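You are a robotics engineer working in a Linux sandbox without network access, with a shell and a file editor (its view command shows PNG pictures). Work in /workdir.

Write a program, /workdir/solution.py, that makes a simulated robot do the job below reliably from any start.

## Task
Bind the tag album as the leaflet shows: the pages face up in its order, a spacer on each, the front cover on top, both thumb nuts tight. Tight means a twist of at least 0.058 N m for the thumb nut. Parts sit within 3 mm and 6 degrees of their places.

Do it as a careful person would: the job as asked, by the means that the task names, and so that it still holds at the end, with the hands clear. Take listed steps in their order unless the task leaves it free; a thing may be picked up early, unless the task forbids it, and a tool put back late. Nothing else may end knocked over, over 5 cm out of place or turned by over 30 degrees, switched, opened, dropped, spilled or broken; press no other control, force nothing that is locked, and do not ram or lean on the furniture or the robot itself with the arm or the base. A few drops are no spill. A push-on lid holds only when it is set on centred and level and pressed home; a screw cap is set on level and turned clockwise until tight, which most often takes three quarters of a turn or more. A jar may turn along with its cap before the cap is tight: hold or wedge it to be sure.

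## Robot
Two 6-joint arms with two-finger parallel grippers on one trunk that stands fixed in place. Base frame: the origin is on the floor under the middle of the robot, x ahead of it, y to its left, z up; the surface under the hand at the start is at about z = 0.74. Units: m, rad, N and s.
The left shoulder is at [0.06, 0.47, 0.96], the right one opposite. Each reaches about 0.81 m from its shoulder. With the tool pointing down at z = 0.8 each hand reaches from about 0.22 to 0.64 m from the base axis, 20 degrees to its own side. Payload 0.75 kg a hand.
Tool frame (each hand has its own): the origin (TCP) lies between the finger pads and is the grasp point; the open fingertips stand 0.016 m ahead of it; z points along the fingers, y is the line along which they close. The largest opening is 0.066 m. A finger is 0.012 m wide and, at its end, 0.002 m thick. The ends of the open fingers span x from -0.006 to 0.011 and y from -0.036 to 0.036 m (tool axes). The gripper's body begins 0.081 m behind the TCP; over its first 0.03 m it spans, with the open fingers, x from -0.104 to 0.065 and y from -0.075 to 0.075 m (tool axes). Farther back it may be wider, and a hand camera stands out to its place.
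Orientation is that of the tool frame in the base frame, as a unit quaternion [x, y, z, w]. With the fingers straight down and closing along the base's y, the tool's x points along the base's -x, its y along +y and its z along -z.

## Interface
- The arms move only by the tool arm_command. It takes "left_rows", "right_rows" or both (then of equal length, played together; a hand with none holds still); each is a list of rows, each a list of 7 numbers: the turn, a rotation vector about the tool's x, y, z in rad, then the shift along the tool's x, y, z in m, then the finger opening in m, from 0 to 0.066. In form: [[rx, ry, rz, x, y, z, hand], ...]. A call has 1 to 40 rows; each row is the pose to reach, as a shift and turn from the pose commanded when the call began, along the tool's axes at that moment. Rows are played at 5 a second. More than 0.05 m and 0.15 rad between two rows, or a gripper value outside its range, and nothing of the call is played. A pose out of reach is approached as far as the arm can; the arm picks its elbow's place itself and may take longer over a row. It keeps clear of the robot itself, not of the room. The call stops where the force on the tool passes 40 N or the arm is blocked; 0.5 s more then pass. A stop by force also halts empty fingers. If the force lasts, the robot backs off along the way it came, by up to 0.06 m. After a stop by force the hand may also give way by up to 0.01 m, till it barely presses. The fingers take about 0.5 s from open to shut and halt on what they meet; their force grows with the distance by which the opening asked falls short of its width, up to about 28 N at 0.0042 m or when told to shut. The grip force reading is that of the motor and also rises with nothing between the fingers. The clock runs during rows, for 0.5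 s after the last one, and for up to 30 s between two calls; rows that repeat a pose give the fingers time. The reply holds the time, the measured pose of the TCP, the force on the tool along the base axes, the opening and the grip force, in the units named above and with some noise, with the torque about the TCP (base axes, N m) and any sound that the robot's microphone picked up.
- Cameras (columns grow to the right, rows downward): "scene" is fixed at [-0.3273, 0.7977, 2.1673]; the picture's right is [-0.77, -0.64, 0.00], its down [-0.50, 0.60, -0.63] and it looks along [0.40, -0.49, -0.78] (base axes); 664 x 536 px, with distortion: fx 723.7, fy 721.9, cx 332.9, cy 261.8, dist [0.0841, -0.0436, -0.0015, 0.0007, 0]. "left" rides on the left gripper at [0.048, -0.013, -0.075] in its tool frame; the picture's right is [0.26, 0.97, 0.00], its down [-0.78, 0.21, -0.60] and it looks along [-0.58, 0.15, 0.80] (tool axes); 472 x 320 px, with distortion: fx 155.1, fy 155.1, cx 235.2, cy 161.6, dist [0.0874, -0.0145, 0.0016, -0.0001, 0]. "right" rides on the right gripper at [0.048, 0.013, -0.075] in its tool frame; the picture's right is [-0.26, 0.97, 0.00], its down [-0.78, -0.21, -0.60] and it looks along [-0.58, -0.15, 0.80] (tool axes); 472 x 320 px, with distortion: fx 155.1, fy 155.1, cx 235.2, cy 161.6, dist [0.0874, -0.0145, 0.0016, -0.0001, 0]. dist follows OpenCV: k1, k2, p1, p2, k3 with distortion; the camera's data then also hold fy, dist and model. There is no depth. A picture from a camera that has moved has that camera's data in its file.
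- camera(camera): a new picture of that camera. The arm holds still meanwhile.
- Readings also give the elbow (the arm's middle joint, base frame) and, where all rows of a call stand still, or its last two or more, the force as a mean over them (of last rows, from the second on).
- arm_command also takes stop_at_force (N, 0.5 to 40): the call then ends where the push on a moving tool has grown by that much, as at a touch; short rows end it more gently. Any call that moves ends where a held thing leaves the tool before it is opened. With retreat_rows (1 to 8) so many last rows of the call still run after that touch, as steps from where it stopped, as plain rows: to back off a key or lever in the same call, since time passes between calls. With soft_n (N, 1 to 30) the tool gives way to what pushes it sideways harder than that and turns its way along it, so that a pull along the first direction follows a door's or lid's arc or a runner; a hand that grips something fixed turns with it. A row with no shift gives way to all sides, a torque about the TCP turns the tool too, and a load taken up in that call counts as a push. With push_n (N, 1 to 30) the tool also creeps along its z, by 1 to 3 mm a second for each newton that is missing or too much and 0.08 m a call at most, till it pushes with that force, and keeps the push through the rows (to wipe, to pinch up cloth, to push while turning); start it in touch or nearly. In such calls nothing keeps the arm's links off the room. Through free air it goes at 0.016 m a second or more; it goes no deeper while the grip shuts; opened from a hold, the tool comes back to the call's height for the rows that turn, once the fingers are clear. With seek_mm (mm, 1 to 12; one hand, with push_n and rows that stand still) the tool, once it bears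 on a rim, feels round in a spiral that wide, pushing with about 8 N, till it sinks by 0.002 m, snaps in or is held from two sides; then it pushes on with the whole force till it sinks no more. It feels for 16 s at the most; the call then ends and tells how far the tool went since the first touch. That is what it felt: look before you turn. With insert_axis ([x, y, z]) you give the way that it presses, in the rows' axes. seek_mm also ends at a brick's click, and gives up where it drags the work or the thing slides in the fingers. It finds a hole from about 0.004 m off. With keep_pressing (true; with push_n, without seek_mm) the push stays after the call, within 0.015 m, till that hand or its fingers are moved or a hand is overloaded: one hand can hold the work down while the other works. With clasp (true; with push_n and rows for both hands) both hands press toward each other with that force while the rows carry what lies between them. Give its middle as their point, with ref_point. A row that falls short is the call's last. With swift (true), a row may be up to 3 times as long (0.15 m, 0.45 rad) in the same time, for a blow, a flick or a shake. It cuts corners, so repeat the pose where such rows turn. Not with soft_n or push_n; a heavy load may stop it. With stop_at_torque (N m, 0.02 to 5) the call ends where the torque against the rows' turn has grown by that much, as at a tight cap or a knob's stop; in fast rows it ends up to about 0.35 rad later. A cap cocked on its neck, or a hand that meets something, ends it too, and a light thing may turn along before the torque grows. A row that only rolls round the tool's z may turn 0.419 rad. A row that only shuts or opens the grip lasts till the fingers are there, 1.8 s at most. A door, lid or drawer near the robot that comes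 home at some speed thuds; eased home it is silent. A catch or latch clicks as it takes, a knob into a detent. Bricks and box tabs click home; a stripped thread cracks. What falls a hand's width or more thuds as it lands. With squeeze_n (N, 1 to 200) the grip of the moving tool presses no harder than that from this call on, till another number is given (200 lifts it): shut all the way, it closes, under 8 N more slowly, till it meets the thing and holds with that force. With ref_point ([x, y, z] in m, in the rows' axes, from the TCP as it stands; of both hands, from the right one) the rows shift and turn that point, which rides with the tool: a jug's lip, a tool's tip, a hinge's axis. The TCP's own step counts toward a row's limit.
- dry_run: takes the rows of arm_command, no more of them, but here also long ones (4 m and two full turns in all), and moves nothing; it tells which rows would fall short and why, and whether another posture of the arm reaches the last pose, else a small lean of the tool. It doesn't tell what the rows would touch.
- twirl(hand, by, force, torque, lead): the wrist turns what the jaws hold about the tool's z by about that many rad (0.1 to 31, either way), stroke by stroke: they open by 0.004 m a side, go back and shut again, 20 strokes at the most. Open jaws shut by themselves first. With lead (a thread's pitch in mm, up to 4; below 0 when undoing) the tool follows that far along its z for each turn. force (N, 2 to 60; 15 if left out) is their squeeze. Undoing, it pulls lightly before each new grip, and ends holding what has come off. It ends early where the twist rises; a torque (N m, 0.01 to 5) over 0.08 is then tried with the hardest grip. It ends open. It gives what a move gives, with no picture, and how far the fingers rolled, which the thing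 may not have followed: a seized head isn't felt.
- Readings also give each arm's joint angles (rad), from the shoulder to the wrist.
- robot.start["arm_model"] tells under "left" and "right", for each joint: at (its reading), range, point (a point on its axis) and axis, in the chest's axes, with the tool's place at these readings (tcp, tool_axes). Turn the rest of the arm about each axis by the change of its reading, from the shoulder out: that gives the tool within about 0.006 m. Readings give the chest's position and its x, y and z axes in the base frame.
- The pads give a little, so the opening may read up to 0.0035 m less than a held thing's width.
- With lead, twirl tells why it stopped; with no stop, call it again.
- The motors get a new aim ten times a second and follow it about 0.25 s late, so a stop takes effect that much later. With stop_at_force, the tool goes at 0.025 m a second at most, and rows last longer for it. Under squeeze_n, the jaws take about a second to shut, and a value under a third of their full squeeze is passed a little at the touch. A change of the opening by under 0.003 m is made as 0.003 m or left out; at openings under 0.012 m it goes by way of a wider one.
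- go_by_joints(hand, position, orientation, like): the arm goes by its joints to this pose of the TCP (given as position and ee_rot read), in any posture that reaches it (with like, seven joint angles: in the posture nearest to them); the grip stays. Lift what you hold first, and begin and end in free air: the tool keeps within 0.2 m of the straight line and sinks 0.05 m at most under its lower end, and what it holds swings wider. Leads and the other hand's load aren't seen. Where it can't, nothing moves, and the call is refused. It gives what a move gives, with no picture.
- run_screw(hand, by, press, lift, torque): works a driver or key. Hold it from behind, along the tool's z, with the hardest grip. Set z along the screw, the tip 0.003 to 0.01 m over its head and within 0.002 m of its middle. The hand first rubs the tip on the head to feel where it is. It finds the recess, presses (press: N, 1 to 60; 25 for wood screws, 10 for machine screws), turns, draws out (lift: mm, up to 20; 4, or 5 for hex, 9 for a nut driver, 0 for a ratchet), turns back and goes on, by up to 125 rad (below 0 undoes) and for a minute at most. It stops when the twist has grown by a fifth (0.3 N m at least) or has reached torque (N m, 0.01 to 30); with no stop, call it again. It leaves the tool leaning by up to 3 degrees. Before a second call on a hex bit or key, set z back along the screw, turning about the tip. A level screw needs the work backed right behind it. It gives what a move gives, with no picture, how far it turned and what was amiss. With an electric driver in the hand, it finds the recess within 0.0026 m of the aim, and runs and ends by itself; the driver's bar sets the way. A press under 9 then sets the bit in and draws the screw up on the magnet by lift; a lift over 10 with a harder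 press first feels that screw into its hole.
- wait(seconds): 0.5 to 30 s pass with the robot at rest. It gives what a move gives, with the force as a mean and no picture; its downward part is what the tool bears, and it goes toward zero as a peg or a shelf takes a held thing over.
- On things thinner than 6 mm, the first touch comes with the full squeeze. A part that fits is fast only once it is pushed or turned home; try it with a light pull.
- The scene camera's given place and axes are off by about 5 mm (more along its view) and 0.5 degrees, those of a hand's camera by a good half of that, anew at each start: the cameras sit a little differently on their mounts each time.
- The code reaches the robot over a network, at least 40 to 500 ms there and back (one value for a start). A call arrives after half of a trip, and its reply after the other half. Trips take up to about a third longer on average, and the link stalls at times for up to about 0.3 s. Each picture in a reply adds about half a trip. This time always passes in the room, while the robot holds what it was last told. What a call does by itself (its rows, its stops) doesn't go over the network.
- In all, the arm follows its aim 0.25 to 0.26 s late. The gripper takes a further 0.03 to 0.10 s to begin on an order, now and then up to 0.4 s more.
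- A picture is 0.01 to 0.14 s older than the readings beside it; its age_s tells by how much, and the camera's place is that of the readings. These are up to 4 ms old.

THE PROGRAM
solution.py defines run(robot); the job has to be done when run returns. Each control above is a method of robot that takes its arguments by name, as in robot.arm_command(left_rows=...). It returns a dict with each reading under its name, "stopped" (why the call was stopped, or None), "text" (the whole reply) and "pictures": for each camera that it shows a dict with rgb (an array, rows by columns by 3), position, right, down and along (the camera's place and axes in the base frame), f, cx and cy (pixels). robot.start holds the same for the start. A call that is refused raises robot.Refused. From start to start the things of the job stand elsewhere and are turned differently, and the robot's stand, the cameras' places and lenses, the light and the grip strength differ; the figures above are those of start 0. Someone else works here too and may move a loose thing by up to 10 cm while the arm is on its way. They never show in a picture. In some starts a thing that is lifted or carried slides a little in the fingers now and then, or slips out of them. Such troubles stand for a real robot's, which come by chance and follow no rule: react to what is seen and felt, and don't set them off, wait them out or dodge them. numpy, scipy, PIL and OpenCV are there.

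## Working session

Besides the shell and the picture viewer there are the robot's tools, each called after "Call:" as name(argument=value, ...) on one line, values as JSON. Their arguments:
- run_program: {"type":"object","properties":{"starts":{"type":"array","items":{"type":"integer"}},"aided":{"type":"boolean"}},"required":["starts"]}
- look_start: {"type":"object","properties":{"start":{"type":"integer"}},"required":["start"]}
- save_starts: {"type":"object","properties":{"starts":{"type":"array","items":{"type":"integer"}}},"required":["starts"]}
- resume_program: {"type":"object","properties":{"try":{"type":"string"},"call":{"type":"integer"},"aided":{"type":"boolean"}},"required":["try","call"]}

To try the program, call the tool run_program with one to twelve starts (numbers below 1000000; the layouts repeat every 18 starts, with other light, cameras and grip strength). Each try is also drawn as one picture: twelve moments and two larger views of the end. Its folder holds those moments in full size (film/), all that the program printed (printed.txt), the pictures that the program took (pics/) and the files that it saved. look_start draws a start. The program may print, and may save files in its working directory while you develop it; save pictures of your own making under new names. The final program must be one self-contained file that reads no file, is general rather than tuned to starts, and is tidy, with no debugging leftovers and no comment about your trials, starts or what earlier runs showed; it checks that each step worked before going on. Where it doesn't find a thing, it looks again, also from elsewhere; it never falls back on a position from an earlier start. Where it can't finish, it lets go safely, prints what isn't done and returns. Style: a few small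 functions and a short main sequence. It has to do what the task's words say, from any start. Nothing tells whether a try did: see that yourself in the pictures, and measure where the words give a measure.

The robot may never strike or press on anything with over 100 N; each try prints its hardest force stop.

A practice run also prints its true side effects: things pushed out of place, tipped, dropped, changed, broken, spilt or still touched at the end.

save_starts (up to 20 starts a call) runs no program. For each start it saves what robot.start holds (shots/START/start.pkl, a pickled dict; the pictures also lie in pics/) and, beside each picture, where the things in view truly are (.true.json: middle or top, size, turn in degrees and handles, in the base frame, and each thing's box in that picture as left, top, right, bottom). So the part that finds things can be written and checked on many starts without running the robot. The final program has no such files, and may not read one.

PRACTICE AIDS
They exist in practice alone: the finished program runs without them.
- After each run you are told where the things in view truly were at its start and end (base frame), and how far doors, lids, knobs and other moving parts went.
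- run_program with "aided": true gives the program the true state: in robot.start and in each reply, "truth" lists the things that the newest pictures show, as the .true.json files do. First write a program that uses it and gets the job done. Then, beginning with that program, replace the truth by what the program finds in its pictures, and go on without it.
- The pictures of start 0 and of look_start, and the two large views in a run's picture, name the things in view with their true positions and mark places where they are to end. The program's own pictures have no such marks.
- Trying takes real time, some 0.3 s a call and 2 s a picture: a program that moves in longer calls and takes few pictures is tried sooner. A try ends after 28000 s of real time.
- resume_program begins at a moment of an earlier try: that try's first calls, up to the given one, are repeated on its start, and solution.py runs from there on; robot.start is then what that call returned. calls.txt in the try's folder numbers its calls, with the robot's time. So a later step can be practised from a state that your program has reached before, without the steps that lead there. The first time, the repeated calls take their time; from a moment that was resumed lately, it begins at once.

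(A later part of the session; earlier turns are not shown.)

```bash
cd /workdir && ls && wc -l src/*.py && cat mk.sh && cat main_dev.py && cat dev.py
```

```text
__pycache__
ba.pkl
ba.py
col.pkl
ctl.py
dbg.py
dev.py
ds.py
ev.sh
fv.py
kin.py
lib.py
main_dev.py
mk.sh
mont.py
pics
plot.py
runs
shots
solution.py
src
start0
t1.py
t1.txt
t10.py
t11.py
t12.py
t13.py
t14.py
t15.py
t16.py
t17.py
t18.py
t19.py
t2.py
t20.py
t21.py
t22.py
t23.py
t24.py
t25.py
t26.py
t27.py
t28.py
t29.py
t3.py
t30.py
t31.py
t32.py
t33.py
t34.py
t4.py
t5.py
t6.py
t7.py
t8.py
t9.py
tv.sh
v
vis0.py
   59 src/a_geo.py
   38 src/b_parts.py
  159 src/c_view.py
  194 src/d_arm.py
  152 src/e_world.py
  111 src/f_survey.py
  202 src/g_grasp.py
  253 src/h_bind.py
   12 src/m_dbg.py
 1180 total
cat src/[a-m]_*.py > lib.py
import sys
sys.path.insert(0,'/workdir')
from dev import *
from lib import *
def run(robot):
    robot=Logged(robot); W=None; t0=time.process_time()
    try:
        W=World(robot,parts()); survey(W); snap(W,'survey')
        lay_out(W); snap(W,'laid'); tr(robot)
        T=W.things
        for i,t in enumerate([T[0],T[7],T[1],T[8],T[2],T[9],T[3],T[10],T[4],T[11],T[6]]):
            add_layer(W,t); snap(W,i); tr(robot)
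        for i in (12,13):
            fasten(W,T[i]); snap(W,i); tr(robot)
        print('DONE')
    except Exception: note(traceback.format_exc()); print(traceback.format_exc()[-150:])
    try: withdraw(W)
    except Exception: print(traceback.format_exc()[-150:])
    print('cpu',round(time.process_time()-t0)); robot.save()
import pickle, numpy as np, traceback, time
import lib
class Logged:
    """Development proxy: records every call and reply."""
    def __init__(s,robot):
        s._r=robot; s.start=robot.start; s.Refused=robot.Refused; s.log=[('start',{},s._clean(robot.start))]; s.n=0
    def _clean(s,r):
        return {k:(v if k!='pictures' else {a:dict(b) for a,b in v.items()}) for k,v in r.items()}
    def __getattr__(s,n):
        if n.startswith('__'): raise AttributeError(n)
        f=getattr(s._r,n)
        def g(**k):
            r=f(**k); c=s._clean(r); s.n+=1
            if r.get('stopped'): lib.note('STOPPED',len(s.log),r['stopped'])
            s.log.append((n,k,c)); return r
        return g
    def save(s):
        pickle.dump(s.log,open('log.pkl','wb')); pickle.dump(lib.FITS,open('fits.pkl','wb'))
        open('trace.txt','w').write('\n'.join(lib.TRACE)+'\n')
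def snap(W,name):
    d=dict(spread=W.spread,boards=W.boards,bare=W.bare,edge=W.edge,stack=[W.things.index(t) for t in W.stack],start=W.robot.log[0][2],
      things=[(t.pose,W.things.index(t.base),t.height) for t in W.things],
      arms=[{k:v for k,v in a.__dict__.items() if k not in('robot','taken')} for a in W.arms])
    pickle.dump(d,open(f'snap_{name}.pkl','wb')); lib.note('SNAP',name,'log',len(W.robot.log)-1,'clock',W.robot.log[-1][2].get('clock'))
def restore(robot,path):
    d=pickle.load(open(path,'rb')); robot.start=d['start']; robot.log[0]=('start',{},d['start'])
    W=lib.World(robot,lib.parts()); W.spread,W.boards,W.edge=d['spread'],d['boards'],d['edge']
    W.bare=d.get('bare',W.bare)
    W.stack=[W.things[i] for i in d['stack']]
    for t,(p,b,h) in zip(W.things,d['things']): t.pose,t.base,t.height=p,W.things[b],h
    for a,x in zip(W.arms,d['arms']): a.__dict__.update(x)
    return W
def tr(robot,names=('back cover',)):
    T=robot.log[-1][2].get('truth') or []
    lib.note('   TRUTH',[(t['name'][-6:],t['centre'],t['yaw'],t['tilt']) for t in T if abs(t['centre'][1])<0.13 and 'board' not in t['name']])
```

```bash
cd /workdir && cat src/a_geo.py src/b_parts.py src/c_view.py
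```

```text
from itertools import chain, islice, product

import cv2
import numpy as np
from numpy.linalg import inv, norm
from scipy.ndimage import map_coordinates
from scipy.spatial import ConvexHull
from scipy.spatial.transform import Rotation

MM = 0.001
TABLE, BOARD, RISER = 0.740, 0.748, 0.756


# ---------------------------------------------------------------- geometry

def pose(shift=(0, 0, 0), turn=(0, 0, 0)):
    T = np.eye(4)
    T[:3, :3] = cv2.Rodrigues(np.array(turn, float))[0]
    T[:3, 3] = shift
    return T


def flat(x=0.0, y=0.0, z=0.0, yaw=0.0):
    return pose((x, y, z), (0, 0, yaw))


def up(height):
    return pose((0, 0, height))


def nudge(step):
    return pose(step[:3], step[3:])


def twist(T):
    return np.r_[T[:3, 3], Rotation.from_matrix(T[:3, :3]).as_rotvec()]


def carry(T, points):
    return points @ T[:3, :3].T + T[:3, 3]


def heading(T):
    return np.arctan2(T[1, 0], T[0, 0])


def slope(function, size, step=1e-5):
    """Value and numerical Jacobian of a function at zero."""
    value = function(np.zeros(size))
    return value, np.stack([(function(d) - value) / step for d in np.eye(size) * step], -1)


def block(x0, x1, half_width, depth=0.0):
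    return np.array([(x, y, z) for x in (x0, x1) for y in (-half_width, half_width) for z in (0, -depth)]) * MM


def lathe(y, *rings):
    angles = np.arange(24) * np.pi / 12
    return np.array([(r * np.cos(a), y + r * np.sin(a), z) for r, z in rings for a in angles]) * MM


# ---------------------------------------------------------------- the parts

class Shape:
    """A part's frame lies on its top face between the holes, with x towards the free end."""

    def __init__(self, body, label=None, holes=True):
        self.body, self.label = body, label
        self.middle = np.r_[body.mean(0)[:2], 0]
        self.radius = norm(body[:, :2] - self.middle[:2], axis=1).max()
        self.thick = -body[:, 2].min()
        gaps = [lathe(y, (3.5, 0), (3.5, -self.thick / MM)) for y in (-17, 17) if holes] + ([] if label is None else [label])
        self.pieces = [(body, 1)] + [(gap, -1) for gap in gaps]


PAGE = Shape(block(-10, 116, 29, 2.25), block(14, 76, 23.1))
FRONT = Shape(block(-10, 125, 29, 3), block(17, 122, 26.1))
BACK = Shape(block(-10, 125, 29, 3), block(19.2, 121.1, 24.9), holes=False)
SPACER = Shape(block(-9, 9, 29, 5))
NUT = Shape(lathe(0, (6.5, 0), (9, -3), (9, -13.5)), holes=False)
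POST = 0.051
BOOK = block(-13, 128, 32, 62) + (0, 0, 0.059)
FINGER = np.array([(8.8, 0, 15.7), (8.8, 1.5, 15.7), (-1.15, 0, 15.7), (-1.15, 1.5, 15.7),
                   (14.9, 0, -14), (14.9, 13.7, -14), (-11.15, 2.6, -14), (-11.15, 13.7, -14)]) * MM
TIPS = np.array([3, 0, 15.7]) * MM
PALM = np.array(list(product(np.linspace(-104, 65, 9), np.linspace(-75, 75, 7), [-75]))) * MM

# log(red / green), log(blue / green), log brightness over the surroundings
COLOURS = {"pink": (0.33, 0.03, 0.15), "yellow": (0.15, -0.68, 0.03), "green": (-0.16, -0.24, -0.03),
           "blue": (-0.16, 0.15, 0.04), "purple": (0.20, 0.26, 0.05), "teal": (-0.33, -0.04, -0.2),
           "brown": (0.30, -0.20, -0.48), "brass": (0.30, -0.88, -0.45), "white": (0.04, -0.10, 0.3),
           "board": (0.15, -0.28, 0.15), "table": (0.26, -0.38, -0.05), "black": (0.1, -0.1, -1.6)}


def post(y, height):
    """What shows of a post above a stack of that height, in the back cover's frame."""
    return lathe(y / MM, (1.7, POST / MM), (2.5, POST / MM - 0.8), (2.5, max(height / MM, 30))), 1


# ---------------------------------------------------------------- pictures

def fingers(opening):
    return [(FINGER + (0, opening / 2, 0)) * (1, side, 1) for side in (-1, 1)]


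class View:
    """One picture of a hand's camera. Poses given to it are in the camera's frame."""

    def __init__(self, shot):
        self.shot, self.screens = shot, []
        rgb = np.asarray(shot["rgb"], np.float32)
        self.light = (rgb / 255) ** 2.2
        light = np.log(cv2.GaussianBlur(rgb, (0, 0), 0.6) + 8)
        bright = light.mean(-1)
        lit = (bright > 4.0).astype(np.float32)
        around = cv2.blur(bright * lit + 0.005, (91, 91)) / cv2.blur(lit + 0.001, (91, 91))
        look = np.stack([light[..., 0] - light[..., 1], light[..., 2] - light[..., 1], bright - around], -1)
        scale = np.float32((0.09, 0.1, 0.3))
        odds = np.float32(list(COLOURS.values())) / scale
        odds = np.moveaxis(look / scale @ odds.T - (odds ** 2).sum(1) / 2, -1, 0)
        odds = np.exp(odds - odds.max(0))
        self.maps = dict(zip(COLOURS, odds / odds.sum(0)))
        self.maps["yellow"] += self.maps["brass"]

    def pixels(self, points):
        depth = np.maximum(points[..., 2], 1e-3)
        x, y = points[..., 0] / depth, points[..., 1] / depth
        k1, k2, p1, p2, k3 = self.shot["dist"]
        r = np.minimum(x * x + y * y, 4.0)
        grow = 1 + r * (k1 + r * (k2 + r * k3))
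        return np.stack([self.shot["f"] * (x * grow + 2 * p1 * x * y + p2 * (r + 2 * x * x)) + self.shot["cx"],
                         self.shot["fy"] * (y * grow + p1 * (r + 2 * y * y) + 2 * p2 * x * y) + self.shot["cy"]], -1)

    def screen(self, corners):
        """Notes a convex body that hides what lies behind it."""
        if corners[:, 2].min() > 0:
            self.screens.append(ConvexHull(corners[:, :2] / corners[:, 2:]).equations)

    def shows(self, points, margin=3):
        rays = points / np.maximum(points[..., 2:], 1e-3)
        at = self.pixels(points)
        free = ((at > margin) & (at < np.array(self.light.shape[1::-1]) - margin)).all(-1)
        for sides in self.screens:
            free &= (rays @ sides.T).max(-1) > margin / self.shot["f"]
        return free

    def sample(self, image, at):
        if image.ndim == 3:
            return np.stack([self.sample(image[..., c], at) for c in range(3)], -1)
        return map_coordinates(image, (at[..., 1], at[..., 0]), order=1, mode="nearest")

    def outline(self, T, piece, sense):
        """Points on the outline of a convex piece, their pixels, and the normals that lead off the part."""
        corners = carry(T, piece)
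        rays = corners[:, :2] / np.maximum(corners[:, 2:], 1e-3)
        ring = cv2.convexHull(rays.astype(np.float32), returnPoints=False)[:, 0]
        ring = np.r_[ring, ring[0]]
        length = np.r_[0, np.cumsum(norm(np.diff(rays[ring], axis=0), axis=1))] * self.shot["f"]
        marks = np.linspace(0, length[-1], int(np.clip(length[-1] / 2.5, 8, 160)), endpoint=False)
        points = np.stack([np.interp(marks + np.c_[[-1.5, 0, 1.5]], length, piece[ring, i], period=length[-1])
                           for i in range(3)], -1)
        before, at, after = self.pixels(carry(T, points))
        along = after - before
        smooth = norm(along, axis=1) > 0.92 * (norm(at - before, axis=1) + norm(after - at, axis=1))
        normals = sense * along[:, ::-1] * (1, -1) / (norm(along, axis=1)[:, None] + 1e-9)
        points = points[1]
        if sense < 0:  # what shows through a hole is bounded by the rims opposite to its outer outline
            points[:, 2] = piece[:, 2].min() - points[:, 2]
        keep = smooth & self.shows(carry(T, points))
        return points[keep], self.pixels(carry(T, points[keep])), normals[keep]

    def edges(self, at, normals, colour, reach):
        """How far along each normal the part's colour ends, and whether there is a clear edge."""
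        steps = np.arange(-reach - 2, reach + 2.1, 0.5)
        line = at[:, None] + normals[:, None] * steps[:, None]
        aside = normals[:, None, ::-1] * (0.7, -0.7)
        light = (self.sample(self.light, line + aside) + self.sample(self.light, line - aside)) / 2
        like = self.sample(self.maps[colour], line)
        jump = norm(light[:, 5:-1] - light[:, 1:-5], axis=-1)
        inner = jump[:, 1:-1]
        contrast = inner / np.sqrt((light[:, 6:-2] + light[:, 2:-6]).mean(-1) + 1e-3)
        worth = np.sqrt(contrast) * (0.3 + np.maximum(like[:, :-8] - like[:, 8:], -0.25))
        worth *= (inner >= jump[:, :-2]) * (inner >= jump[:, 2:]) * np.exp(-0.5 * (steps[4:-4] / reach) ** 2)
        rows, best = np.arange(len(at)), worth.argmax(1)
        a, b, c = (jump[rows, best + k] for k in range(3))
        offset = steps[4:-4][best] + 0.25 * (c - a) / np.maximum(2 * b - a - c, 1e-6)
        return offset, (worth[rows, best] > 0) & (contrast[rows, best] > 0.055)

    def fit(self, T, pieces, colour, prior, spread, reaches=(4, 3, 2, 2)):
        """Lays outlines on the picture's edges. Gives the pose, what the edges alone tell, and their support."""
        for reach in reaches:
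            points, at, normals = (np.concatenate(p) for p in zip(*(self.outline(T, *piece) for piece in pieces)))
            if len(points) < 8:
                return None
            offset, clear = self.edges(at, normals, colour, reach)
            J = slope(lambda d: (self.pixels(carry(T @ nudge(d), points)) * normals).sum(1), 6)[1]
            step, firm = np.zeros(6), inv(spread)
            for scale in (reach, reach / 2, reach / 4, reach / 4):
                weight = clear / (1 + ((offset - J @ step) / scale) ** 2) / 0.7 ** 2
                known, pull = J.T @ (J * weight[:, None]), J.T @ (weight * offset)
                step = np.linalg.solve(known + firm, pull + firm @ twist(inv(T) @ prior))
            T = T @ nudge(step)
        good = clear & (np.abs(offset - J @ step) < 0.9)
        self.last = (at + normals * offset[:, None], at + normals * (J @ step)[:, None], good, normals, points, T, pieces, colour, list(self.screens), {k: v for k, v in self.shot.items() if k != 'rgb'})
        return T, known, pull - known @ step, good.mean()

    def best_fit(self, starts, shape, colour, spread):
        """The best supported fit from several starting poses, the likeliest first, and its support."""
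        best = (None, 0.0)
        for T in starts:
            found = self.fit(T, shape.pieces, colour, T, spread)
            if found and found[3] > 1.08 * best[1]:
                best = (found[0], found[3])
            if best[1] > 0.85:
                break
        return best


def match(sights, shape, colour, reach, swing, taken=()):
    """The shift (within reach along x and y) and turn (within swing) that best lay a shape on its colour.

    Each sight is a picture with the same unshifted pose as it lies before that camera. Taken are bodies,
    in that pose's frame, that account for the colour where they lie.
    """
    cell = max(np.max(reach) / 250, shape.radius / 50, 0.7 * MM)
    size, span = int((shape.radius + 5 * MM) / cell), (np.ones(2) * reach / cell).astype(int)
    x, y = np.meshgrid(*(np.arange(-size - n, size + n + 1) * cell for n in span))
    plane, total, weights = np.stack([x, y, 0 * x], -1), 0, 1e-6
    for view, T in sights:
        points = carry(T, plane + shape.middle - (0, 0, shape.thick / 2))
        like = view.maps[colour] - (0 if shape.label is None else 0.5 * view.maps["white"])
        weight = view.shows(points, 1) / norm(points, axis=-1) ** 4
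        total, weights = total + weight * view.sample(like, view.pixels(points)), weights + weight
    like, window = (total / weights).astype(np.float32), plane[span[1]:-span[1], span[0]:-span[0]]
    for body in taken:
        corners = cv2.convexHull(((body - shape.middle)[:, :2] / cell + span + size).round().astype(np.int32))
        cv2.fillConvexPoly(like, corners, 0)
    steps = 0 if shape is NUT else int(swing * shape.radius / (2 * cell))
    best = (-np.inf,)
    for yaw in np.arange(-steps, steps + 1) * swing / max(steps, 1):
        scores = cv2.matchTemplate(like, stencil(shape, carry(flat(yaw=-yaw), window)), cv2.TM_CCORR)
        _, score, _, place = cv2.minMaxLoc(scores)
        best = max(best, (score, *(place - span) * cell, yaw))
    score, dx, dy, yaw = best
    return pose(shape.middle) @ flat(dx, dy, 0, yaw) @ pose(-shape.middle), score


def stencil(shape, points):
    """Weights that favour a shape's face and count against its label and its surroundings."""
    def beyond(box):
        return (np.abs(points + shape.middle - box.mean(0)) - np.ptp(box, axis=0) / 2)[..., :2].max(-1)

    out = norm(points, axis=-1) - shape.radius if shape is NUT else beyond(shape.body)
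    against = [(out > MM) & (out < 5 * MM)] + ([] if shape.label is None else [beyond(shape.label) < 0])
    face = (out < 0) & ~against[-1]
    return (face / face.sum() - sum(a / a.sum() for a in against) / len(against)).astype(np.float32)
```

```bash
cd /workdir && cat src/d_arm.py src/e_world.py
```

```text
# ---------------------------------------------------------------- the arms

JOINTS, STEERING = [0, 1, 3, 4, 5, 6], [0, 1, 4, 5]
DROOP = np.array([0, -12, 4, 0, -4, 0]) * 1e-3
FRICTION = np.array([2.5, 17, 8.5, 3, 3.5, 3.5]) * 1e-3
DOWN = np.diag([-1.0, 1, -1, 1])
OPEN = 0.066
# errors of an arm: joint zeros, sag under its weight, local remainder, camera mount
ERRORS = np.r_[0.02, 0.02, 0.02, 0.04, 0.04, 0.05, 0.04, 0.04, 0.05, [0.0012] * 3, [0.005] * 3, [0.003] * 3, [0.005] * 3]
LOCAL = slice(9, 15)


class Trouble(Exception):
    """A step that cannot be done."""


class Arm:
    """Joint readings on one side, true poses on the other, and the errors that lie between them."""

    def __init__(self, robot, side, errors):
        self.robot, self.side, self.errors = robot, side, errors
        start, model = robot.start, robot.start["arm_model"][side]
        self.rest, self.limits, self.axes, self.points = (np.array(model[key])[JOINTS]
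                                                          for key in ("at", "range", "axis", "point"))
        self.points += start["chest position"]
        self.axes /= norm(self.axes, axis=1)[:, None]
        self.tool = pose(np.add(model["tcp"], start["chest position"]),
                         Rotation.from_matrix(np.transpose(model["tool_axes"])).as_rotvec())
        self.lead, self.friction, self.grip, self.load = DROOP.copy(), FRICTION.copy(), OPEN, None
        self.read(start)
        shot = start["pictures"][side]
        lens = pose(shot["position"], Rotation.from_matrix(np.c_[shot["right"], shot["down"], shot["along"]]).as_rotvec())
        self.lens = inv(self.forward(self.q)) @ lens

    def forward(self, q):
        T = np.eye(4)
        for axis, point, angle in zip(self.axes, self.points, q - self.rest):
            joint = pose(turn=axis * angle)
            joint[:3, 3] = point - joint[:3, :3] @ point
            T = T @ joint
        return T @ self.tool

    def hand(self, q=None, errors=None):
        """True pose of the tool."""
        q, e = self.q if q is None else q, self.errors if errors is None else errors
        upper, fore, tool = np.sin(np.cumsum(q[[1, 2, 4]]) + (0.2, 0, 0)) * (0.3, 0.3, 0.2)
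        bend = e[:6].copy()
        bend[[1, 2, 4]] += e[6:9] * (upper + 0.6 * fore + 0.25 * tool - 0.35, fore + 0.4 * tool - 0.25, tool)
        T = self.forward(q + bend)
        return pose(T[:3, 3] + e[9:12], e[12:15]) @ pose(-T[:3, 3]) @ T

    def mount(self, errors=None):
        e = self.errors if errors is None else errors
        return pose(e[15:18]) @ self.lens @ pose(turn=e[18:21])

    def before(self, errors=None):
        """Turns poses in the room into poses before the camera."""
        return inv(self.hand(errors=errors) @ self.mount(errors))

    def held(self):
        """Pose of the held thing in the tool's frame. It is kept as the camera saw it."""
        return self.mount() @ self.load

    def solve(self, goal, q, model=None):
        model, q = model or self.hand, np.array(q, float)
        for _ in range(25):
            miss, J = slope(lambda d: twist(inv(goal) @ model(q + d)), 6)
            step = np.linalg.solve(J.T @ J + 1e-7 * np.eye(6), J.T @ miss)
            q -= step / max(1, 2 * np.abs(step).max())
            if np.abs(miss).max() < 1e-3:
                break
        return q

    def reading(self, key):
        return self.reply[f"{self.side}_{key}"]

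    def read(self, reply):
        self.reply = reply
        told = pose(self.reading("position"), Rotation.from_quat(self.reading("ee_rot")).as_rotvec())
        self.q = self.solve(told, np.array(self.reading("joint angles"))[JOINTS], self.forward)
        self.width = self.reading("width")

    def plan(self, goal, spare=0.0):
        """Joint readings for a true pose, or None if it is out of reach or leaves less to spare at the limits."""
        wrist = carry(goal, np.array([0, 0, -0.2])) - self.points[1]
        if norm(wrist) > 0.612 - 0.06 * spare:
            return None
        bearing = np.arctan2(wrist[1], wrist[0]) * self.axes[0, 2]
        seed = np.array([bearing, 0.5, 1.5, 0, 1.1, 0])
        seed[5] = -heading(inv(self.hand(seed)) @ goal)
        q = self.solve(goal, seed)
        q[5] = (q[5] + np.pi) % (2 * np.pi) - np.pi
        inside = (np.minimum(q - self.limits[:, 0], self.limits[:, 1] - q) > 0.04 + 0.4 * spare).all()
        return q if inside and q[2] > 0.35 + spare and q[4] > 0.1 + spare and norm(twist(inv(goal) @ self.hand(q))) < 1e-3 else None

    def eased(self, goal):
        """Joint readings for a true pose, with the tool leaning a little where it must, or None."""
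        across = np.cross((0, 0, 1), goal[:3, 3] - self.points[1])
        tips = carry(goal, TIPS)
        for lean in (0, -0.04, 0.04, -0.08, 0.08, -0.15, 0.15):
            q = self.plan(pose(tips, lean * across / norm(across)) @ pose(-tips) @ goal)
            if q is not None:
                return q
        return None

    def command(self, rows, **options):
        reply = self.robot.arm_command(**{self.side + "_rows": [[*map(float, row), self.grip] for row in rows]}, **options)
        self.read(reply)
        return reply["stopped"]

    def drive(self, path, pace=0.004):
        """Follows joint readings. Before a joint sets off, its aim takes up the friction that it has to overcome."""
        start, last, lead, way = self.q, self.q, self.lead, np.zeros(6)
        band = self.friction * (1, 0.4 + 0.85 * np.sin(path[-1][1] + 0.2), 1, 1, 1, 1)
        aims = [last + lead]
        for q in path:
            moving = np.abs(q - last) > 4e-4
            way = np.where(moving, np.sign(q - last), way)
            lead, before, last = np.where(moving, DROOP + way * band, lead), last, np.where(moving, q, last)
            for aim in [before + lead, last + lead][len(aims) > 1:]:
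                step = twist(inv(self.forward(aims[-1])) @ self.forward(aim))
                rows = max(norm(step[:3]) / min(0.045, 1.5 * pace), norm(step[3:]) / 0.14)
                aims += list(np.linspace(aims[-1], aim, 2 + int(rows))[1:])
        aims += aims[-1:] * 2
        for first in range(0, len(aims) - 1, 30):
            base = inv(self.forward(aims[first]))
            stopped = self.command([np.roll(twist(base @ self.forward(aim)), 3) for aim in aims[first + 1:first + 31]])
            if stopped:
                self.lead = DROOP.copy()
                return stopped
        turned = (way * (self.lead - DROOP) < 0) & (np.abs(last - start) < 0.1)
        self.friction = np.clip(self.friction + 0.15 * turned * way * (last - self.q), FRICTION * 0.4, FRICTION * 1.8)
        moved = way * (self.q - start) > 1e-3
        self.lead = np.where(moved, lead, np.clip(aims[-1] - self.q, DROOP - band, DROOP + band))
        return None

    def move(self, goal, pace=0.025):
        """Takes the tool to a true pose along a straight line, slowing down towards the end."""
        here, end = self.hand()[:3, 3], self.eased(goal)
        if end is None:
            raise Trouble(f"the {self.side} hand cannot reach {goal[:3, 3].round(3)}")
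        goal = self.hand(end)
        length = norm(goal[:3, 3] - here) + 1e-6
        longest, shares = min(pace / length, 0.12 / (np.abs(end - self.q).max() + 1e-6)), [1.0]
        while shares[0] > 0:
            shares.insert(0, shares[0] - min(longest, 0.003 / length + 0.7 * (1 - shares[0])))
        path = []
        for share in shares[1:]:
            q = self.q + share * (end - self.q)
            T = self.hand(q)
            T[:3, 3] = here + share * (goal[:3, 3] - here)
            path.append(self.solve(T, q))
        return self.drive(path, min(pace, 0.004 + length / 4))

    def miss(self, goal, held, q=None):
        """How far something held is from a level goal: along the room's axes, and about the vertical."""
        T = self.hand(q) @ held
        return np.r_[T[:3, 3] - goal[:3, 3], heading(T @ inv(goal))]

    def sink(self, goal, held, depth):
        """A short step down that steers towards the line over a goal. The elbow, which sticks, is left alone."""
        miss, J = slope(lambda d: self.miss(goal, held, self.q + d), 6)
        step = np.zeros(6)
        step[STEERING] = np.linalg.solve(J[:, STEERING], -np.r_[0.65 * miss[:2], depth, 0.5 * miss[3]])
        return self.drive([self.q + step])

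    def glide(self, goal, held, depth, within=0.003):
        """Sinks until something held is that far below a goal or goes no deeper. Astray, it does not pass the goal."""
        stalls = 0
        for _ in range(30):
            miss = self.miss(goal, held)
            note('   glide', miss * 1e3)
            if miss[2] < -depth or stalls > 2 or self.reading("wrist_force")[2] > 10:
                return
            if norm(miss[:2]) > within and 0 < miss[2] < 0.004:
                self.sink(goal, held, -0.004 * (miss[2] < 1.2 * MM))
            else:
                self.sink(goal, held, min(0.0025, miss[2] + depth + 0.0012))
                stalls = stalls + 1 if miss[2] - 0.5 * MM < self.miss(goal, held)[2] < 0.003 else 0

    def relax(self):
        """Aims at the middle of the joints' dead bands, where the arm does not creep."""
        step = twist(inv(self.forward(self.q + self.lead)) @ self.forward(self.q + DROOP))
        self.command([np.roll(step, 3)] * 2)
        self.lead = DROOP.copy()

    def holding(self):
        return self.load is not None and self.width > MM

    def fingers_to(self, opening, squeeze=12):
        self.grip = opening
        self.command(np.zeros((3, 6)), squeeze_n=squeeze)


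# ---------------------------------------------------------------- what is known of the room

LYING = [0.03, 0.03, 0.0003, 0.002, 0.002, 0.2]
STRAYED = [0.03, 0.03, 0.006, 0.05, 0.05, 0.2]
ROUGH = np.diag([0.005, 0.005, 0.003, 0.02, 0.02, 0.06]) ** 2
PLAY = np.diag([0.0006, 0.0006, 0.0006, 0.01, 0.02, 0.025]) ** 2


class Thing:
    """A part. Once on the posts, it lies at a known height over its base, the back cover."""

    def __init__(self, name, shape, colour):
        self.name, self.shape, self.colour = name, shape, colour
        self.pose, self.slot, self.base, self.height = None, None, self, 0.0

    def where(self):
        return None if self.base.pose is None else self.base.pose @ up(self.height)


class World:
    """A Kalman filter over both arms' errors and the poses of the things."""

    def __init__(self, robot, things):
        self.robot, self.things, size = robot, things, len(ERRORS)
        self.arms = [Arm(robot, side, np.zeros(size)) for side in ("left", "right")]
        self.stack = [thing for thing in things if thing.shape is BACK]
        self.album, self.bare = self.stack[0], [0.017, -0.017]
        for i, arm in enumerate(self.arms):
            arm.slot, arm.seen_from = np.arange(size) + i * size, arm.q
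        for i, thing in enumerate(things):
            thing.slot = np.arange(6) + 2 * size + 6 * i
        self.forget()

    def forget(self):
        self.spread = np.diag(np.r_[ERRORS, ERRORS, np.zeros(6 * len(self.things))] ** 2)
        for thing in self.things:
            thing.pose = None

    def place(self, thing, T, doubt=LYING):
        thing.pose = T
        self.spread[thing.slot] = self.spread[:, thing.slot] = 0
        self.spread[thing.slot, thing.slot] = np.square(doubt)

    def loosen(self, thing, shift, turn):
        self.spread[thing.slot, thing.slot] += np.square([shift, shift, 0, 0, 0, turn])

    def loose(self):
        return [thing for thing in self.things if thing.pose is not None and thing is not self.album]

    def view(self, arm, shot=None):
        view = View(shot or self.robot.camera(camera=arm.side)["pictures"][arm.side])
        keep, local = np.exp(-0.03 - norm(arm.q - arm.seen_from) / 0.8), arm.slot[LOCAL]
        arm.errors[LOCAL] *= keep
        self.spread[local] *= keep
        self.spread[:, local] *= keep
        self.spread[local, local] += (1 - keep ** 2) * ERRORS[LOCAL] ** 2
        arm.seen_from = arm.q
        for finger in fingers(arm.width):
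            view.screen(carry(inv(arm.mount()), np.r_[finger[:4], finger[:4] + 2.2 * (finger[4:] - finger[:4])]))
        return view

    def absorb(self, view, slots, predict, start, pieces, colour, needed, play=1e-10 * np.eye(6), **options):
        """Fits outlines near their predicted pose and, given enough support, learns from the fit."""
        def linear(change):
            T = predict(change)
            H = slope(lambda d: twist(inv(T) @ predict(change + d)), len(slots))[1]
            return T, H, H @ self.spread[np.ix_(slots, slots)] @ H.T + play

        change = np.zeros(len(self.spread))
        prior, H, spread = linear(change[slots])
        found = view.fit(start, pieces, colour, prior, spread, **options)
        self.last = (found, prior, spread)
        if found is None or found[3] < needed:
            return False
        T, known, pull, _ = found
        for _ in range(3):
            guess, H, spread = linear(change[slots])
            link, damp = self.spread[:, slots] @ H.T, inv(np.eye(6) + known @ spread)
            change = link @ damp @ (pull + known @ (twist(inv(guess) @ T) + H @ change[slots]))
        self.spread -= link @ damp @ known @ link.T
        self.spread = (self.spread + self.spread.T) / 2
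        for arm in self.arms:
            arm.errors += change[arm.slot]
        for thing in self.things:
            if thing.pose is not None:
                thing.pose = thing.pose @ nudge(change[thing.slot])
        return True

    def see_fingers(self, arm, view):
        view.screens = []
        return self.absorb(view, arm.slot, lambda d: inv(arm.mount(arm.errors + d)), inv(arm.mount()),
                           [(finger, 1) for finger in fingers(arm.width)], "black", 0.4, reaches=(12, 8, 4, 2, 2))

    def seen(self, arm, thing):
        """The thing's pose before the arm's camera, as a function of changes in the arm's errors and its pose."""
        def predict(d):
            return arm.before(arm.errors + d[:-6]) @ thing.base.pose @ nudge(d[-6:]) @ up(thing.height)
        return np.r_[arm.slot, thing.base.slot], predict

    def see(self, arm, view, thing, reach=0.012, swing=0.12, steady=False):
        """Looks for a thing close to where it is thought to be. Unless steady, it may have been shifted."""
        T, shape = arm.before() @ thing.where(), thing.shape
        share = in_sight(view, T, shape)
        self.last = None; self.score = (share, 0)
        if share < (0.55 if steady else 0.2):
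            return False
        shift, score = match([(view, T)], shape, thing.colour, reach, swing)
        self.score = (share, score)
        if score < 0.25 * share:
            return False
        shifts = [shift, flat()] + [flat(x, y) for x, y in product((-0.005, 0, 0.005), repeat=2) if (x or y) and not steady]
        found, support = view.best_fit([T @ shift for shift in shifts], shape, thing.colour, ROUGH)
        if support < 0.55:
            return False
        if not steady:
            self.loosen(thing.base, 0.5 * MM + norm((inv(T) @ found)[:2, 3]), 0.01 + abs(heading(inv(T) @ found)))
        options = {} if thing.base is thing else {"play": PLAY}
        return self.absorb(view, *self.seen(arm, thing), found, shape.pieces, thing.colour, 0.55, **options)

    def see_album(self, arm, view):
        """The top layer tells roughly where the posts are, their own outlines tell it exactly."""
        top = self.stack[-1]
        ok = self.see(arm, view, top); dbg('top', self, view)
        if not ok:
            return False
        if self.bare:
            self.absorb(view, *self.seen(arm, self.album), arm.before() @ self.album.pose,
                        [post(y, top.height) for y in self.bare], "brass", 0.4, reaches=(3, 2, 2)); dbg('posts', self, view)
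        return True

    def search(self, sights, thing, levels, middle=(0.45, 0), reach=(0.22, 0.5), doubt=LYING):
        """Looks for a thing in a whole area, in pictures given with the room as it lies before their cameras."""
        shape, best = thing.shape, (0.3, None)
        others = [other for other in self.things
                  if other.base is not thing.base and other.where() is not None and other.colour == thing.colour]
        for level in levels:
            start = flat(*middle, level + shape.thick) @ pose(-shape.middle)
            taken = [carry(inv(start) @ other.where(), other.shape.body) for other in others]
            shift, score = match([(view, before @ start) for view, before in sights], shape, thing.colour, reach, np.pi, taken)
            if score > best[0]:
                best = (score, start @ shift @ up(-thing.height))
        self.score = best[0]
        self.place(thing.base, best[1], doubt)
        return best[1] is not None


def in_sight(view, T, shape):
    """The share of a shape that a picture shows from close enough."""
    points = carry(T, shape.middle + (shape.body - shape.middle) * np.linspace(0.2, 1, 5)[:, None, None])
    return view.shows(points).mean() if points[..., 2].min() > 0.01 and points[..., 2].mean() < 0.33 else 0.0
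```

```bash
cd /workdir && cat src/f_survey.py src/g_grasp.py
```

```text
# ---------------------------------------------------------------- finding the parts

ORDER = ["pink", "yellow", "green", "blue", "purple"]
PARKED = (0.36, 0.34, 0.93, 0)
LOOKOUTS = [(0.36, 0.24, 0.92, 0), (0.47, 0.28, 0.90, 0), (0.45, 0.33, 0.90, -1.57), (0.48, 0.20, 0.89, -1.57),
            (0.42, 0.16, 0.90, 1.2), (0.41, 0.07, 0.90, 0)]


def over(arm, x, y, z, yaw):
    """A pose with the fingers down, given for the left arm and mirrored for the right."""
    side = np.sign(arm.points[0, 1])
    return flat(x, y * side, z, yaw * side) @ DOWN


def park(arm):
    rise(arm, 0.87)
    arm.move(over(arm, *PARKED), pace=0.04)


def rise(arm, height):
    here = arm.hand()
    if here[2, 3] < height - 0.005:
        arm.move(pose((0, 0, height - here[2, 3])) @ here)


def survey(world):
    """Pictures from several places teach the arms' errors; a second pass over them then finds all parts."""
    sights = []
    for arm in world.arms:
        park(arm)
    for arm in world.arms:
        for lookout in LOOKOUTS:
            arm.move(over(arm, *lookout), pace=0.04)
            sights.append((arm, arm.reply, world.robot.camera(camera=arm.side)["pictures"][arm.side]))
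        park(arm)
    learn(world, sights)
    corners = np.concatenate([carry(thing.pose, thing.shape.body) for thing in world.loose()])
    world.boards = [corners[side * corners[:, 1] > 0] for side in (1, -1)]
    world.edge = corners[:, 0].min() - 0.02


def learn(world, sights):
    now = [arm.reply for arm in world.arms]
    pages = [thing for thing in world.things if thing.shape is PAGE]
    for wanted, reach in ((pages, 0.04), (world.things, 0.015)):
        views = []
        for arm, reply, shot in sights:
            arm.read(reply)
            views.append((world.view(arm, shot), arm.before()))
        world.forget()
        for thing in wanted:
            level = {NUT: BOARD, BACK: TABLE}.get(thing.shape, RISER)
            world.search(views, thing, [level], reach=(0.22, 0.16 if thing.shape is BACK else 0.5))
        for arm, reply, shot in sights:
            arm.read(reply)
            world.see_fingers(arm, world.view(arm, shot))
            view = world.view(arm, shot)
            for thing in wanted:
                if thing.pose is not None:
                    world.see(arm, view, thing, reach, 0.2, steady=True)
    for arm, reply in zip(world.arms, now):
        arm.read(reply)


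def find(world, thing):
    """Searches anew for a thing that is not where it was, from one lookout after another."""
    if thing is world.album:
        thing = [layer for layer in world.stack if layer.shape is not SPACER][-1]
    last = thing.where()
    lookouts = [(arm, over(arm, *lookout)) for arm in world.arms for lookout in LOOKOUTS]
    if last is not None:
        lookouts.sort(key=lambda pair: norm(carry(pair[1], np.array([-0.02, 0, 0.16])) - last[:3, 3]))
    thing.base.pose = None
    lying = thing.base is world.album
    levels = [TABLE + BACK.thick + thing.height - thing.shape.thick] if lying else [TABLE, BOARD, RISER]
    for arm, lookout in lookouts:
        make_way(world, arm)
        arm.grip = OPEN
        arm.move(lookout, pace=0.04)
        view = world.view(arm)
        see_others(world, arm, view)
        if world.album.pose is not None:
            view.screen(carry(arm.before() @ world.album.pose, BOOK))
        found = world.search([(view, arm.before())], thing, levels, lookout[:2, 3], 0.18, LYING if lying else STRAYED)
        note('find', thing.name, found, world.score)
        if found and world.see(arm, view, thing):
            return
        thing.base.pose = None
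    raise Trouble(f"the {thing.name} is nowhere to be seen")


def make_way(world, arm):
    """Parks the other arm and lifts this one clear of everything."""
    for other in world.arms:
        if other is not arm and norm(other.hand()[:3, 3] - over(other, *PARKED)[:3, 3]) > 0.03:
            park(other)
    rise(arm, 0.84)


def see_others(world, arm, view, but=None):
    for thing in world.loose():
        if thing is not but:
            world.see(arm, view, thing, 0.005, 0.06, steady=True)


def parts():
    return ([Thing(colour + " page", PAGE, colour) for colour in ORDER]
            + [Thing("back cover", BACK, "teal"), Thing("front cover", FRONT, "teal")]
            + [Thing("spacer", SPACER, "brown") for _ in ORDER] + [Thing("thumb nut", NUT, "yellow") for _ in range(2)])


# ---------------------------------------------------------------- taking and setting down

ASIDE = 0.018
AROUND = np.arange(12) * np.pi / 6


def hold_at(x, z, yaw=0.0, lean=0.0, y=0.0, pad=0.003):
    """A tool pose in a part's frame, with the middle of the fingertips at (x, y, z)."""
    return flat(x, y, z, yaw) @ pose(turn=(0, lean, 0)) @ DOWN @ pose((-pad, 0, -0.0157 - 0.005 * abs(np.sin(lean))))


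def grasps(world, thing, final):
    """Tool poses in the thing's frame with the widths they close on, best first. Final ones serve to thread it."""
    shape = thing.shape
    for lean in sorted(np.arange(-4, 5) * 0.15, key=lambda lean: abs(lean - 0.35 * (final and shape is SPACER))):
        if shape is BACK:
            low = max(0.027, world.stack[-1].height + 0.003)
            yield from ((hold_at(0, low, yaw, lean), 0.039) for yaw in (np.pi, 0) if len(world.bare) == 2)
            yield from ((hold_at(0, low, yaw, lean, y), 0.005) for yaw in AROUND for y in world.bare)
        elif shape is NUT and not (final and lean):
            yield from ((hold_at(0, -0.0105, yaw, lean, pad=0), 0.018) for yaw in AROUND)
        elif shape is SPACER:
            yield from ((hold_at(0, -0.0062, yaw, lean), 0.058) for yaw in (0, np.pi) if -0.2 - 0.3 * (not final) < lean < 0.5)
            yield from ((hold_at(0, -0.0062, yaw, lean), 0.018) for yaw in (np.pi / 2, -np.pi / 2) if not final)
        elif shape is not NUT:
            yield hold_at(0.025, -0.0035 - shape.thick, 0, lean), 0.058
            yield from [] if final else [(hold_at(0.055, -0.0035 - shape.thick, np.pi, lean), 0.058)]


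def aside(tool):
    """Shifts a tool pose far enough for its camera to see what lay under the held thing."""
    return pose(-ASIDE * np.r_[tool[:2, 0], 0] / norm(tool[:2, 0])) @ tool


def reaches(arm, tool, heights=(0, 0.06)):
    return all(arm.plan(up(height) @ tool, 0.2) is not None for height in heights)


def obstacles(world, thing):
    """The corners of all things but this one, the album taken as high as its posts."""
    bodies = [carry(other.pose, other.shape.body) for other in world.loose() if other is not thing]
    if thing is not world.album and world.album.pose is not None:
        bodies.append(carry(world.album.pose, BOOK))
    return bodies


def apart(points, bodies, gap):
    """Whether points stay that far from all bodies in plan, or that far above them."""
    return all((np.maximum((np.c_[points[:, :2], np.ones(len(points))] @ ConvexHull(body[:, :2]).equations.T).max(1),
                           points[:, 2] - body[:, 2].max()) > gap).all() for body in bodies)


def room_for(tool, width, bodies):
    return apart(carry(tool, np.concatenate([PALM, *fingers(min(OPEN, width + 0.02))])), bodies, 0.003)


def holds(world, thing, start, final):
    """The hands, grasps and widths with which a thing can be taken up from a pose."""
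    arms, bodies = sorted(world.arms, key=lambda arm: norm(arm.points[1] - start[:3, 3])), obstacles(world, thing)
    for grasp, width in grasps(world, thing, final):
        for arm in roles(world, world.album.pose)[1:] if final and thing.shape is NUT else arms:
            if reaches(arm, start @ grasp) and room_for(start @ grasp, width, bodies):
                yield arm, grasp, width


def way(world, thing, options, goal, final):
    """The first of these holds that brings a thing to a goal, with the turn by which it may end otherwise."""
    for arm, grasp, width in options:
        turns = [0, np.pi][:1 + (thing.shape is SPACER)]
        for turn in AROUND[:1 if final else None] - heading(grasp @ DOWN) if thing.shape is NUT else turns:
            end = goal @ flat(yaw=turn) @ grasp
            if reaches(arm, end) and (reaches(arm, aside(end)) if final else room_for(end, width, obstacles(world, thing))):
                return arm, grasp, width, flat(yaw=turn)
    return None


def route(world, thing, goal, final):
    """A way to the goal, or else a way to a free spot on the table from which there is one, and that spot."""
    direct = way(world, thing, holds(world, thing, thing.pose, final), goal, final)
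    if direct:
        return *direct, None
    options = list(holds(world, thing, thing.pose, False))
    yaws = [0] if thing.shape is NUT else AROUND + heading(thing.pose) % AROUND[1] - np.pi
    for spot in islice(spots(world, thing, yaws, (0.42, 0.1 * np.sign(thing.pose[1, 3]), 0)), 500 * bool(options)):
        first = way(world, thing, options, spot, False)
        if first and way(world, thing, holds(world, thing, spot, final), goal, final):
            return *first, spot
    raise Trouble(f"the {thing.name} lies out of reach")


def spots(world, thing, yaws, near):
    """Free places for a thing on the table between the boards, the nearest first."""
    bodies, corners = world.boards + obstacles(world, thing), thing.shape.body
    outline = np.linspace(corners, np.roll(corners, len(corners) // 2, 0), 5).reshape(-1, 3)
    grid = product(np.arange(0.22, 0.56, 0.01), np.arange(-0.2, 0.2, 0.01), yaws)
    for x, y, yaw in sorted(grid, key=lambda place: norm(np.subtract(place, near) * (1, 1, 0.05))):
        spot = flat(x, y, TABLE + thing.shape.thick, yaw)
        own = carry(spot, outline)
        if own[:, 0].min() > world.edge and apart(own * (1, 1, 0), bodies, 0.036):
            yield spot


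def look(world, arm, thing):
    view = world.view(arm)
    if thing is world.album:
        return world.see_album(arm, view)
    found = world.see(arm, view, thing); dbg(thing.name, world, view)
    if found:
        see_others(world, arm, view, thing)
    return found


def in_hand(arm, view, thing):
    """Measures anew how a held thing lies in the fingers, and tells whether it is there."""
    held, round_ = arm.held(), thing.shape is NUT
    slipped = lambda d: pose(TIPS) @ nudge(d) @ pose(-TIPS) @ held
    link = slope(lambda d: twist(inv(held) @ slipped(d)), 6)[1]
    doubt = link @ np.diag([0.0008, 0.001, 0.003, 0.02, 0.02 if round_ else 0.1, 0.02]) ** 2 @ link.T
    slips = [(0, 0), (0.004, 0), (-0.004, 0)] + [(0, pitch) for pitch in (0.15, -0.15, 0.3, -0.3) if not round_]
    guesses = (inv(arm.mount()) @ slipped(np.array([0, 0, z, 0, pitch, 0])) for z, pitch in slips)
    starts = (T @ shift for T in guesses for shift in (flat(), match([(view, T)], thing.shape, thing.colour, 0.012, 0.06)[0]))
    found, support = view.best_fit(chain([arm.gripped], starts), thing.shape, thing.colour, doubt)
    note('in hand', thing.name, support, None if found is None else twist(inv(arm.gripped) @ found) * 1e3); dbg('held', None, view)
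    if support > 0.55:
        arm.load = found
        view.screen(carry(found, thing.shape.body))
    return support > 0.55


def close_in(world, arm, thing, grasp, heights=(0.06, 0.03, 0.013), within=0.002):
    """Brings the open fingers to a grasp in steps, looking at each. Tells whether the thing is between them."""
    for height in heights:
        for _ in range(4):
            if arm.eased(up(height) @ thing.where() @ grasp) is None:
                return False
            arm.move(up(height) @ thing.where() @ grasp)
            if not look(world, arm, thing):
                return False
            if norm(arm.miss(thing.where(), inv(grasp))[:2]) < 0.002 + 0.1 * height:
                break
    arm.glide(thing.where(), inv(grasp), -0.6 * MM, within)
    return look(world, arm, thing) and norm(arm.miss(thing.where(), inv(grasp))[:3]) < 0.005


def take(world, arm, thing, grasp, width):
    """Grips a thing and lifts it. Tells whether it is in the hand."""
    make_way(world, arm)
    arm.grip = min(OPEN, width + 0.02)
    if not close_in(world, arm, thing, grasp):
        return False
    note('take', thing.name, arm.side, twist(inv(thing.pose @ grasp) @ arm.hand()) * 1e3)
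    arm.fingers_to(0.0, 12 if thing.shape in (PAGE, FRONT) else 25)
    arm.load = arm.gripped = arm.before() @ thing.pose
    arm.taken = thing, thing.pose
    note('width', arm.width * 1e3)
    if abs(arm.width - width) < 0.005:
        arm.move(up(0.055) @ arm.hand(), pace=0.01)
        if arm.holding() and in_hand(arm, world.view(arm), thing):
            world.place(thing, None)
            return True
        if arm.holding():
            arm.move(thing.pose @ grasp, pace=0.01)
    let_go(arm, width + 0.02)
    return False


def let_go(arm, opening=OPEN):
    arm.fingers_to(min(opening, OPEN))
    arm.load = None
    arm.move(up(0.06) @ arm.hand(), pace=0.01)


def set_down(world, arm, thing, spot):
    """Sets a held thing down. If it has left the hand on the way, it is to be sought anew."""
    rise(arm, 0.815)
    if arm.holding():
        arm.move(up(max(0.02, 0.81 - spot[2, 3])) @ spot @ inv(arm.held()))
    if arm.holding():
        in_hand(arm, world.view(arm), thing)
        arm.move(up(0.012) @ spot @ inv(arm.held()))
        arm.glide(spot, arm.held(), 0)
    note('set down', thing.name, arm.holding())
    world.place(thing, spot if arm.holding() else None)
    let_go(arm, arm.width + 0.02)


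def fetch(world, thing, goal, final):
    """Gets a thing into a hand that reaches the goal with it, if need be by way of a free spot on the table."""
    for _ in range(8):
        if thing.pose is None:
            find(world, thing)
        arm, grasp, width, turn, spot = route(world, thing, goal, final)
        note('plan', thing.name, arm.side, width, twist(grasp @ DOWN)[3:], spot is not None and twist(spot))
        if not take(world, arm, thing, grasp, width):
            find(world, thing)
        elif spot is None:
            return arm, turn
        else:
            set_down(world, arm, thing, spot @ turn)
    raise Trouble(f"the {thing.name} cannot be picked up")
```

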